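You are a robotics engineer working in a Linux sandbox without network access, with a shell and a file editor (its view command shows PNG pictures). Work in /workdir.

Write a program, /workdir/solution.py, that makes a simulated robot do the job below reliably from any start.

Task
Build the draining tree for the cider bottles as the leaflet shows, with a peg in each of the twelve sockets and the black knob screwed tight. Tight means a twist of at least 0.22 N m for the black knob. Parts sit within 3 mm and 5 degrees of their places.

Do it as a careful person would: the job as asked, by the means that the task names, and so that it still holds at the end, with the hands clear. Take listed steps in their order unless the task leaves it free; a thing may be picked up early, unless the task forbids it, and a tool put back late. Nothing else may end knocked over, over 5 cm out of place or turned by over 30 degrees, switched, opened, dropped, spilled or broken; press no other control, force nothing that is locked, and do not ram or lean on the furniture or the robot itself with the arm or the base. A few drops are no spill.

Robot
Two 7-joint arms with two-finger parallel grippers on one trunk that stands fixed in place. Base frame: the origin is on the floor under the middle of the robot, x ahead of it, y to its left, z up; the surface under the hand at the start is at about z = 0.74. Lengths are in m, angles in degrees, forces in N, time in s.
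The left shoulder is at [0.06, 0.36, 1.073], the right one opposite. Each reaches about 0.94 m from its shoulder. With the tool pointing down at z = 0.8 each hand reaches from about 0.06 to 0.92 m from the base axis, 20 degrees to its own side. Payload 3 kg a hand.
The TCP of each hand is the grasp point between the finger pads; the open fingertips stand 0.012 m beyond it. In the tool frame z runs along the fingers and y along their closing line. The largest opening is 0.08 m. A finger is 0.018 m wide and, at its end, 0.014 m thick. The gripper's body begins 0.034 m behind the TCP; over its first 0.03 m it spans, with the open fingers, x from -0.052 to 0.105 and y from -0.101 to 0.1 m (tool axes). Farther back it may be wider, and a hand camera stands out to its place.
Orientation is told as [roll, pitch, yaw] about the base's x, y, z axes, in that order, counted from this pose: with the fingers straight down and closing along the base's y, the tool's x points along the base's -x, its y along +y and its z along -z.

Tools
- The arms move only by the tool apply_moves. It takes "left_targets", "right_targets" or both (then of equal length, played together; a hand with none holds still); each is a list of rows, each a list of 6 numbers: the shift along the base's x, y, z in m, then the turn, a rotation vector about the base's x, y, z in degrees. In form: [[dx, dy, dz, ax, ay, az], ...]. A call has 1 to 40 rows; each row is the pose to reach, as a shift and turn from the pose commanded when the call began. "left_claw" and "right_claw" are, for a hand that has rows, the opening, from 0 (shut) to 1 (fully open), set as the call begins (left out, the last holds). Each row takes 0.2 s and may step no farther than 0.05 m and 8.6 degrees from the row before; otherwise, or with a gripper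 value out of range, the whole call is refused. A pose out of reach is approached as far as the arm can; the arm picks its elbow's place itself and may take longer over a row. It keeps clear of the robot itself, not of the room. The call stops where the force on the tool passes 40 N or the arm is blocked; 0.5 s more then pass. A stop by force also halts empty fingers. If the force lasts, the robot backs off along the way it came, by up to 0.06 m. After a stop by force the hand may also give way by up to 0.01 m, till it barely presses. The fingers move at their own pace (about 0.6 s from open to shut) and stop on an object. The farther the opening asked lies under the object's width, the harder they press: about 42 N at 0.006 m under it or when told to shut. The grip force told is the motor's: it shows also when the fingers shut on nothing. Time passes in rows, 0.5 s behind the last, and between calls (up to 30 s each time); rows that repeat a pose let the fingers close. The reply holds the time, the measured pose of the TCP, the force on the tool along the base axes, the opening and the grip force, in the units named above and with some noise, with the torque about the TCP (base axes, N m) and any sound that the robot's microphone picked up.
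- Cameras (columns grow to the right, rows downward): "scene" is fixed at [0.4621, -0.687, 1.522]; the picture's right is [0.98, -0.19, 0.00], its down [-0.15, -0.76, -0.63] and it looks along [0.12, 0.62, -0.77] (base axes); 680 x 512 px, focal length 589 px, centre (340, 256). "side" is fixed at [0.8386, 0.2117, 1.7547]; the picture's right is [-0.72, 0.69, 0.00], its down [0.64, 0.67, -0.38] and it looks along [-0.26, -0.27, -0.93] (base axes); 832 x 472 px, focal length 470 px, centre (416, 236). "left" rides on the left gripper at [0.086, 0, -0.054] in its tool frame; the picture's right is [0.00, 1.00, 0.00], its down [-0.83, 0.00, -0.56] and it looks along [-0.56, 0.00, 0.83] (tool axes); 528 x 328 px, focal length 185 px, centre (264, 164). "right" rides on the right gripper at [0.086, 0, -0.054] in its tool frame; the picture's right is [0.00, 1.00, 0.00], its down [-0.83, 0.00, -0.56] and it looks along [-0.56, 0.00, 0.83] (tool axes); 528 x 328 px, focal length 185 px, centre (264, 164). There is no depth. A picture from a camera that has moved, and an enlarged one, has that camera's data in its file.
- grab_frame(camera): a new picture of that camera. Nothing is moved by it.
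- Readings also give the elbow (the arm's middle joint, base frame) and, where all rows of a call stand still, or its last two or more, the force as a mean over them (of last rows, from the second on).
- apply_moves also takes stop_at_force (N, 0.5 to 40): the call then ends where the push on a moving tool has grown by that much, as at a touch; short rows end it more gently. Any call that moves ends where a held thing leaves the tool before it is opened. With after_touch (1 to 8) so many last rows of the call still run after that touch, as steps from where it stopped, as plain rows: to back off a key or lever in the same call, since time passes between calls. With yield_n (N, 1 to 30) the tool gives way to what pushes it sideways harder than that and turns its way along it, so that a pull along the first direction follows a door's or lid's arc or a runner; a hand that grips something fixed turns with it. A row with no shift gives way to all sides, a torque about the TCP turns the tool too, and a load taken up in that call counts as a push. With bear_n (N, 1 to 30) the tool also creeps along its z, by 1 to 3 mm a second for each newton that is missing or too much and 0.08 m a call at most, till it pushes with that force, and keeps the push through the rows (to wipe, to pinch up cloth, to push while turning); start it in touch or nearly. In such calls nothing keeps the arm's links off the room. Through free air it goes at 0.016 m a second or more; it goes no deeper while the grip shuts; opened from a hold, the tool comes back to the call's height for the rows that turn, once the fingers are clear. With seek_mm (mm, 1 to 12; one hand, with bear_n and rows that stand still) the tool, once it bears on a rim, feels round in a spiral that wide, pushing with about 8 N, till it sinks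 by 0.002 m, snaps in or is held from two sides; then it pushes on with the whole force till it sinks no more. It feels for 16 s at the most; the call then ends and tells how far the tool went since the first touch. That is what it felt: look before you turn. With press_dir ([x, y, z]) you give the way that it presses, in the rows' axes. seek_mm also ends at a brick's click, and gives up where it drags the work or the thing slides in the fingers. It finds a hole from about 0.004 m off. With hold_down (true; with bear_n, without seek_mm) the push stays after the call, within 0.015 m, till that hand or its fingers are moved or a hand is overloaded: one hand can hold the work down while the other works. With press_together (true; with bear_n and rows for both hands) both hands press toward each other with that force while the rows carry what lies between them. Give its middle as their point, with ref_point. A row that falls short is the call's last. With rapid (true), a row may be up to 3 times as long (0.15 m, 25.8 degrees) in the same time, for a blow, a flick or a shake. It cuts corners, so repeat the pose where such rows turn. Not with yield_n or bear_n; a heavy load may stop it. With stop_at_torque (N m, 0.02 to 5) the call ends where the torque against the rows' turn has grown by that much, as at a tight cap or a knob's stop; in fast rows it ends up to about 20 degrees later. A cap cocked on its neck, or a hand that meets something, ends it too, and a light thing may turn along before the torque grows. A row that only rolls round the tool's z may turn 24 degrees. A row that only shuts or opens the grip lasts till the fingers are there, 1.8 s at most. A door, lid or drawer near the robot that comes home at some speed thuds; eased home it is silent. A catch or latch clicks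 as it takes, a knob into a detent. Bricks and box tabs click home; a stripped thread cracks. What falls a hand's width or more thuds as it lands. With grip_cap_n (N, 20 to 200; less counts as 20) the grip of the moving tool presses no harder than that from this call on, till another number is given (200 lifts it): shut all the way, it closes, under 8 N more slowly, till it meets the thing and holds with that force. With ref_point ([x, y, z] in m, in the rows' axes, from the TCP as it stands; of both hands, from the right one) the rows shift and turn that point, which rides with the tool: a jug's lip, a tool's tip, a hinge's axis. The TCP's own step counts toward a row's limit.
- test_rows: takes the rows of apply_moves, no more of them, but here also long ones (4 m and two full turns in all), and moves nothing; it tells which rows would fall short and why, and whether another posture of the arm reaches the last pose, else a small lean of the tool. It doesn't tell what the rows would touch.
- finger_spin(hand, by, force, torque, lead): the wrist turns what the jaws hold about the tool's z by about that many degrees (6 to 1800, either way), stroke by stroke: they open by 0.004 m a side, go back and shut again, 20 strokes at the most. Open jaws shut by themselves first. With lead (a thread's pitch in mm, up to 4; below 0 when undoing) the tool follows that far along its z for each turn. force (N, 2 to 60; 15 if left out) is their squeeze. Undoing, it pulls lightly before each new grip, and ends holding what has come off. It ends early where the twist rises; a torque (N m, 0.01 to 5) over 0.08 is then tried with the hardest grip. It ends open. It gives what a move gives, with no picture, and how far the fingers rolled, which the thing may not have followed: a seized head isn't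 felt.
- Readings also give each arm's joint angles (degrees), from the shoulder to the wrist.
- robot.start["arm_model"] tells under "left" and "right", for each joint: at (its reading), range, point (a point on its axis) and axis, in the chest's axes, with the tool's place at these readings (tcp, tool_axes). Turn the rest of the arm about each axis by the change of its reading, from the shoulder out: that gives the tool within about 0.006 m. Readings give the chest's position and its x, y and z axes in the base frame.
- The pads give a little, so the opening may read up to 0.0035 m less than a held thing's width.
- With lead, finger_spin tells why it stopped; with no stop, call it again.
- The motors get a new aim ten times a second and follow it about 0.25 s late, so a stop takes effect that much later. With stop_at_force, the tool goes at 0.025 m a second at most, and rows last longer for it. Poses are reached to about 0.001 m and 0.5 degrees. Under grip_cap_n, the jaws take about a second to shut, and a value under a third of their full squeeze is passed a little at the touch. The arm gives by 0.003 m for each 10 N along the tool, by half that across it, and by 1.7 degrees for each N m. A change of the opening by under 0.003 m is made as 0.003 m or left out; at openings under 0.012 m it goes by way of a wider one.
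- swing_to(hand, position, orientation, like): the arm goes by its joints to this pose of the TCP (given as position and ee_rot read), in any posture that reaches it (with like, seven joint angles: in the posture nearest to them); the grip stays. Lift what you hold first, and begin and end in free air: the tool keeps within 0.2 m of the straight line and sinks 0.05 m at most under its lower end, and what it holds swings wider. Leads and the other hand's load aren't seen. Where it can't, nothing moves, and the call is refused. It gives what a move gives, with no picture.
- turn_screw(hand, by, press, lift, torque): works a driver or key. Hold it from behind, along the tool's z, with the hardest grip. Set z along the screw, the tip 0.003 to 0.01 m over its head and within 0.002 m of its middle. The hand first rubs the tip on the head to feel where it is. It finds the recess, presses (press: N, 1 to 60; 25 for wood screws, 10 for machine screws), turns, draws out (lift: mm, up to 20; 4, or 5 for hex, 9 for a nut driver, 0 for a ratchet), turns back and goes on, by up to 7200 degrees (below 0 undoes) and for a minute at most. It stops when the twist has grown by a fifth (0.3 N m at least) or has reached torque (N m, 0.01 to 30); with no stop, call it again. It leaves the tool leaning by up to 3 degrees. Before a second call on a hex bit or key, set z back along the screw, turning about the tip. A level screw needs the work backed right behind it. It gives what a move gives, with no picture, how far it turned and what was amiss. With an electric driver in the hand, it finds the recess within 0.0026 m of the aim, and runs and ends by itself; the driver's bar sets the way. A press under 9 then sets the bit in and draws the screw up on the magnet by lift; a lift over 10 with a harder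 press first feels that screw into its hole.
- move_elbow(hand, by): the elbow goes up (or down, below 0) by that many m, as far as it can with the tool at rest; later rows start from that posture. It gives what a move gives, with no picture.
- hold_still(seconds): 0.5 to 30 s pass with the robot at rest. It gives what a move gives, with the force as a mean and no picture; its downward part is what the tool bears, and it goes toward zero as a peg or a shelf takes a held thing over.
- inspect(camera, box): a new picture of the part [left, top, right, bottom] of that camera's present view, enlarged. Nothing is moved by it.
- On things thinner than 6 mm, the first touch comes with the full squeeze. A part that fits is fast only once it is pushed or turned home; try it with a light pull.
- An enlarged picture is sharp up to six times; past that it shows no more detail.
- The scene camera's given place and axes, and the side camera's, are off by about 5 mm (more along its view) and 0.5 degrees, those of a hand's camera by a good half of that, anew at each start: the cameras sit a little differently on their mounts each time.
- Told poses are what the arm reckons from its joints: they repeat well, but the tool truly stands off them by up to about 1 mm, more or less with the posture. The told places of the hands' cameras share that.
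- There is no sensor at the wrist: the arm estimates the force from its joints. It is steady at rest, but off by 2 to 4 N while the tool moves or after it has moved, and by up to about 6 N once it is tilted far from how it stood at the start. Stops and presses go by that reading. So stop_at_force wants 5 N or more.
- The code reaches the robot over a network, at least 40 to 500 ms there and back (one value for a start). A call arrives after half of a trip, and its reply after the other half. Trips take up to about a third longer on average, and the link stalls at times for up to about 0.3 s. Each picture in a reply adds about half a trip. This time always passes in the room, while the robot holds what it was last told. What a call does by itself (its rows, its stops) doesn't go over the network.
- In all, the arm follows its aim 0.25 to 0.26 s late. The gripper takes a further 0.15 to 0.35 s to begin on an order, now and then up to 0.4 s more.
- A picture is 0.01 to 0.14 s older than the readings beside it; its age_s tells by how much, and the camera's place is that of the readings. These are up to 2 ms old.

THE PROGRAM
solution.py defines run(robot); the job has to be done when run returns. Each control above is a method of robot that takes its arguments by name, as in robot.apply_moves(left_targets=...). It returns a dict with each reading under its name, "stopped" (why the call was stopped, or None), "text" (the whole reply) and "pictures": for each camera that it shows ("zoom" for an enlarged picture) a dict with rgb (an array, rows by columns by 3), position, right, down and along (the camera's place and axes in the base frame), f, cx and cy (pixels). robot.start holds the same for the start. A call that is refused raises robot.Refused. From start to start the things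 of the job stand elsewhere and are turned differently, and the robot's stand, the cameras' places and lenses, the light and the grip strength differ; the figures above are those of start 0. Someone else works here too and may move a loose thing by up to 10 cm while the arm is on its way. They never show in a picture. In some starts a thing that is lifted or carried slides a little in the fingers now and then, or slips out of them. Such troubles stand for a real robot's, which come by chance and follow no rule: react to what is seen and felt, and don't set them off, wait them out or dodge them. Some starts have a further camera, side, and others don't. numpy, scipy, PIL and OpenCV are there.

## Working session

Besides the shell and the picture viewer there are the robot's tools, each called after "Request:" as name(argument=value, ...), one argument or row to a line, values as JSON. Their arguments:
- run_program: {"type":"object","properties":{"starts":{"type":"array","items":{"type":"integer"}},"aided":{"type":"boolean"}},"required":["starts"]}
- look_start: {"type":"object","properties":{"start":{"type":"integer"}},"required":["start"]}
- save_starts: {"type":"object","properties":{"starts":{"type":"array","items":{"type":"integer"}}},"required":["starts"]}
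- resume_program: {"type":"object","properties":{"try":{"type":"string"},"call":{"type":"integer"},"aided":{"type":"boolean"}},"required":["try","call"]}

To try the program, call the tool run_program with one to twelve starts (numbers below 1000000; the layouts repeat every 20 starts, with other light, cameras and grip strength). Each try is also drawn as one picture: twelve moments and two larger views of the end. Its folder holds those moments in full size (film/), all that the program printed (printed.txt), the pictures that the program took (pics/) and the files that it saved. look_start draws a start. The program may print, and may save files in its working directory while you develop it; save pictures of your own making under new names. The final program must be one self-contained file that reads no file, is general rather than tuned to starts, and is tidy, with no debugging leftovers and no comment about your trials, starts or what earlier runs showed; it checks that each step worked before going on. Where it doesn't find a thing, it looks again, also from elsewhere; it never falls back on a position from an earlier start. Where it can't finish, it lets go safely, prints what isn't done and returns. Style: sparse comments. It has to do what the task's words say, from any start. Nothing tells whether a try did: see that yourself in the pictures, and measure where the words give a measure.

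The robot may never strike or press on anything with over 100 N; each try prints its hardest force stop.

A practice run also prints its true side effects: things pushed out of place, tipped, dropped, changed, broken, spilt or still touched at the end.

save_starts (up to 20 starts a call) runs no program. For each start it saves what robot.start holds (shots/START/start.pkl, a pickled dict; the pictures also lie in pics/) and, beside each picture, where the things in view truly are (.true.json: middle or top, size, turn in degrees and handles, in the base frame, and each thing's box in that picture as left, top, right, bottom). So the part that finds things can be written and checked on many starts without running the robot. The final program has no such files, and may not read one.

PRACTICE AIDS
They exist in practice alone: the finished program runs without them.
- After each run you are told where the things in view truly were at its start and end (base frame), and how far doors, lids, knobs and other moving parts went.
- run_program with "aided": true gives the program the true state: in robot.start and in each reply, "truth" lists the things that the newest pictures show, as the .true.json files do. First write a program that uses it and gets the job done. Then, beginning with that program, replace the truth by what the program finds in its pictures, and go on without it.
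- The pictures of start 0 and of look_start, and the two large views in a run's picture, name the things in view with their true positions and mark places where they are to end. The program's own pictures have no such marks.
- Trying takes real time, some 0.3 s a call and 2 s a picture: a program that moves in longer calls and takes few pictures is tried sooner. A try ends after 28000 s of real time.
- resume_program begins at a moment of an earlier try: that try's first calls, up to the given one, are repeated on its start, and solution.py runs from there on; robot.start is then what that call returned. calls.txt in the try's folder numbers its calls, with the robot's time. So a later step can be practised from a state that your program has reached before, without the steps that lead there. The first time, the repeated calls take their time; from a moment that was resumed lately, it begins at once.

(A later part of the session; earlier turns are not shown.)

View /workdir/v/a.png

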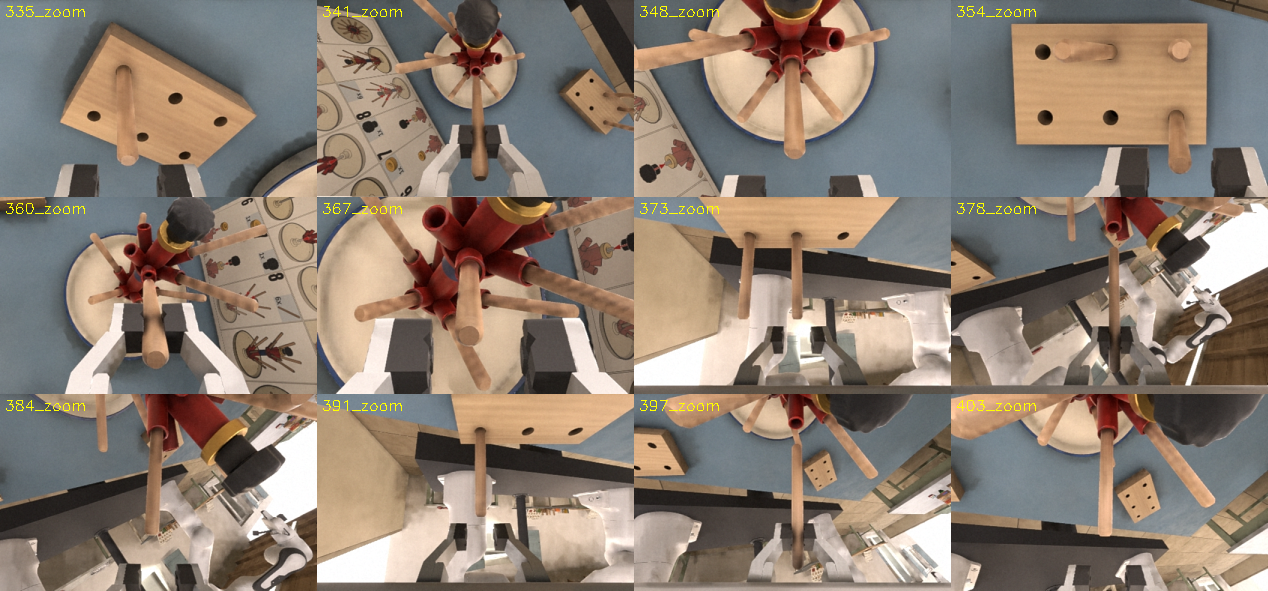

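View /workdir/v/b.png

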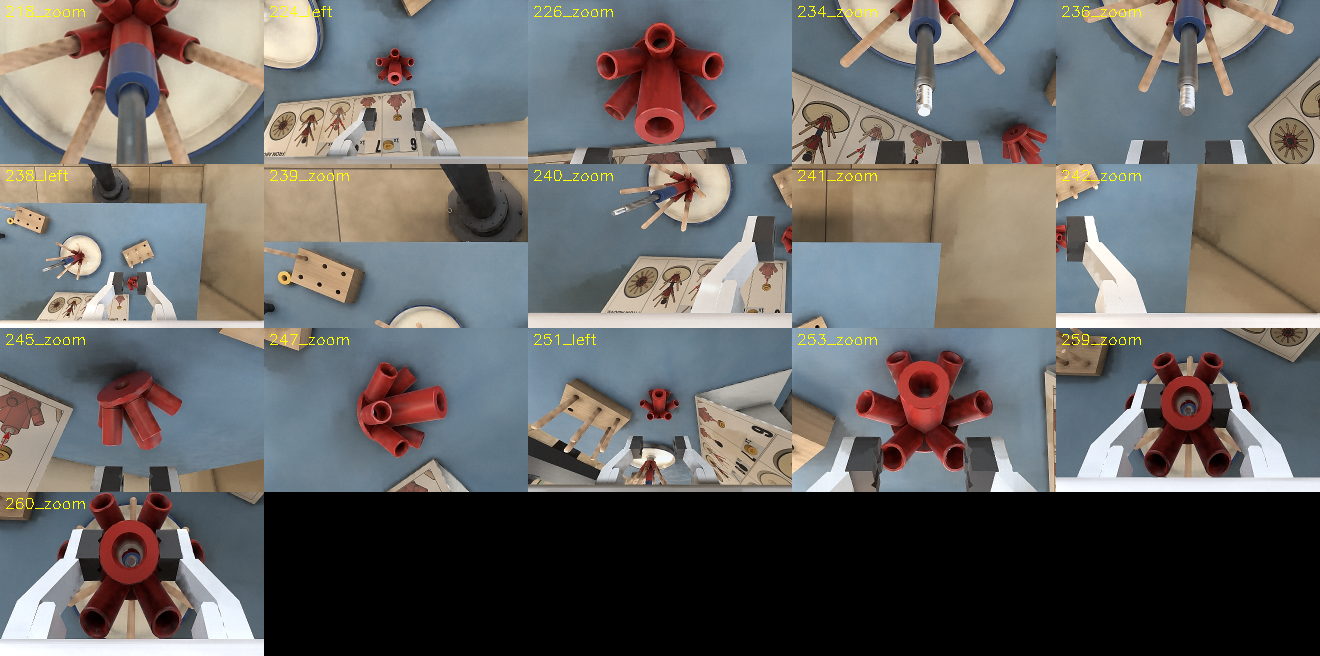

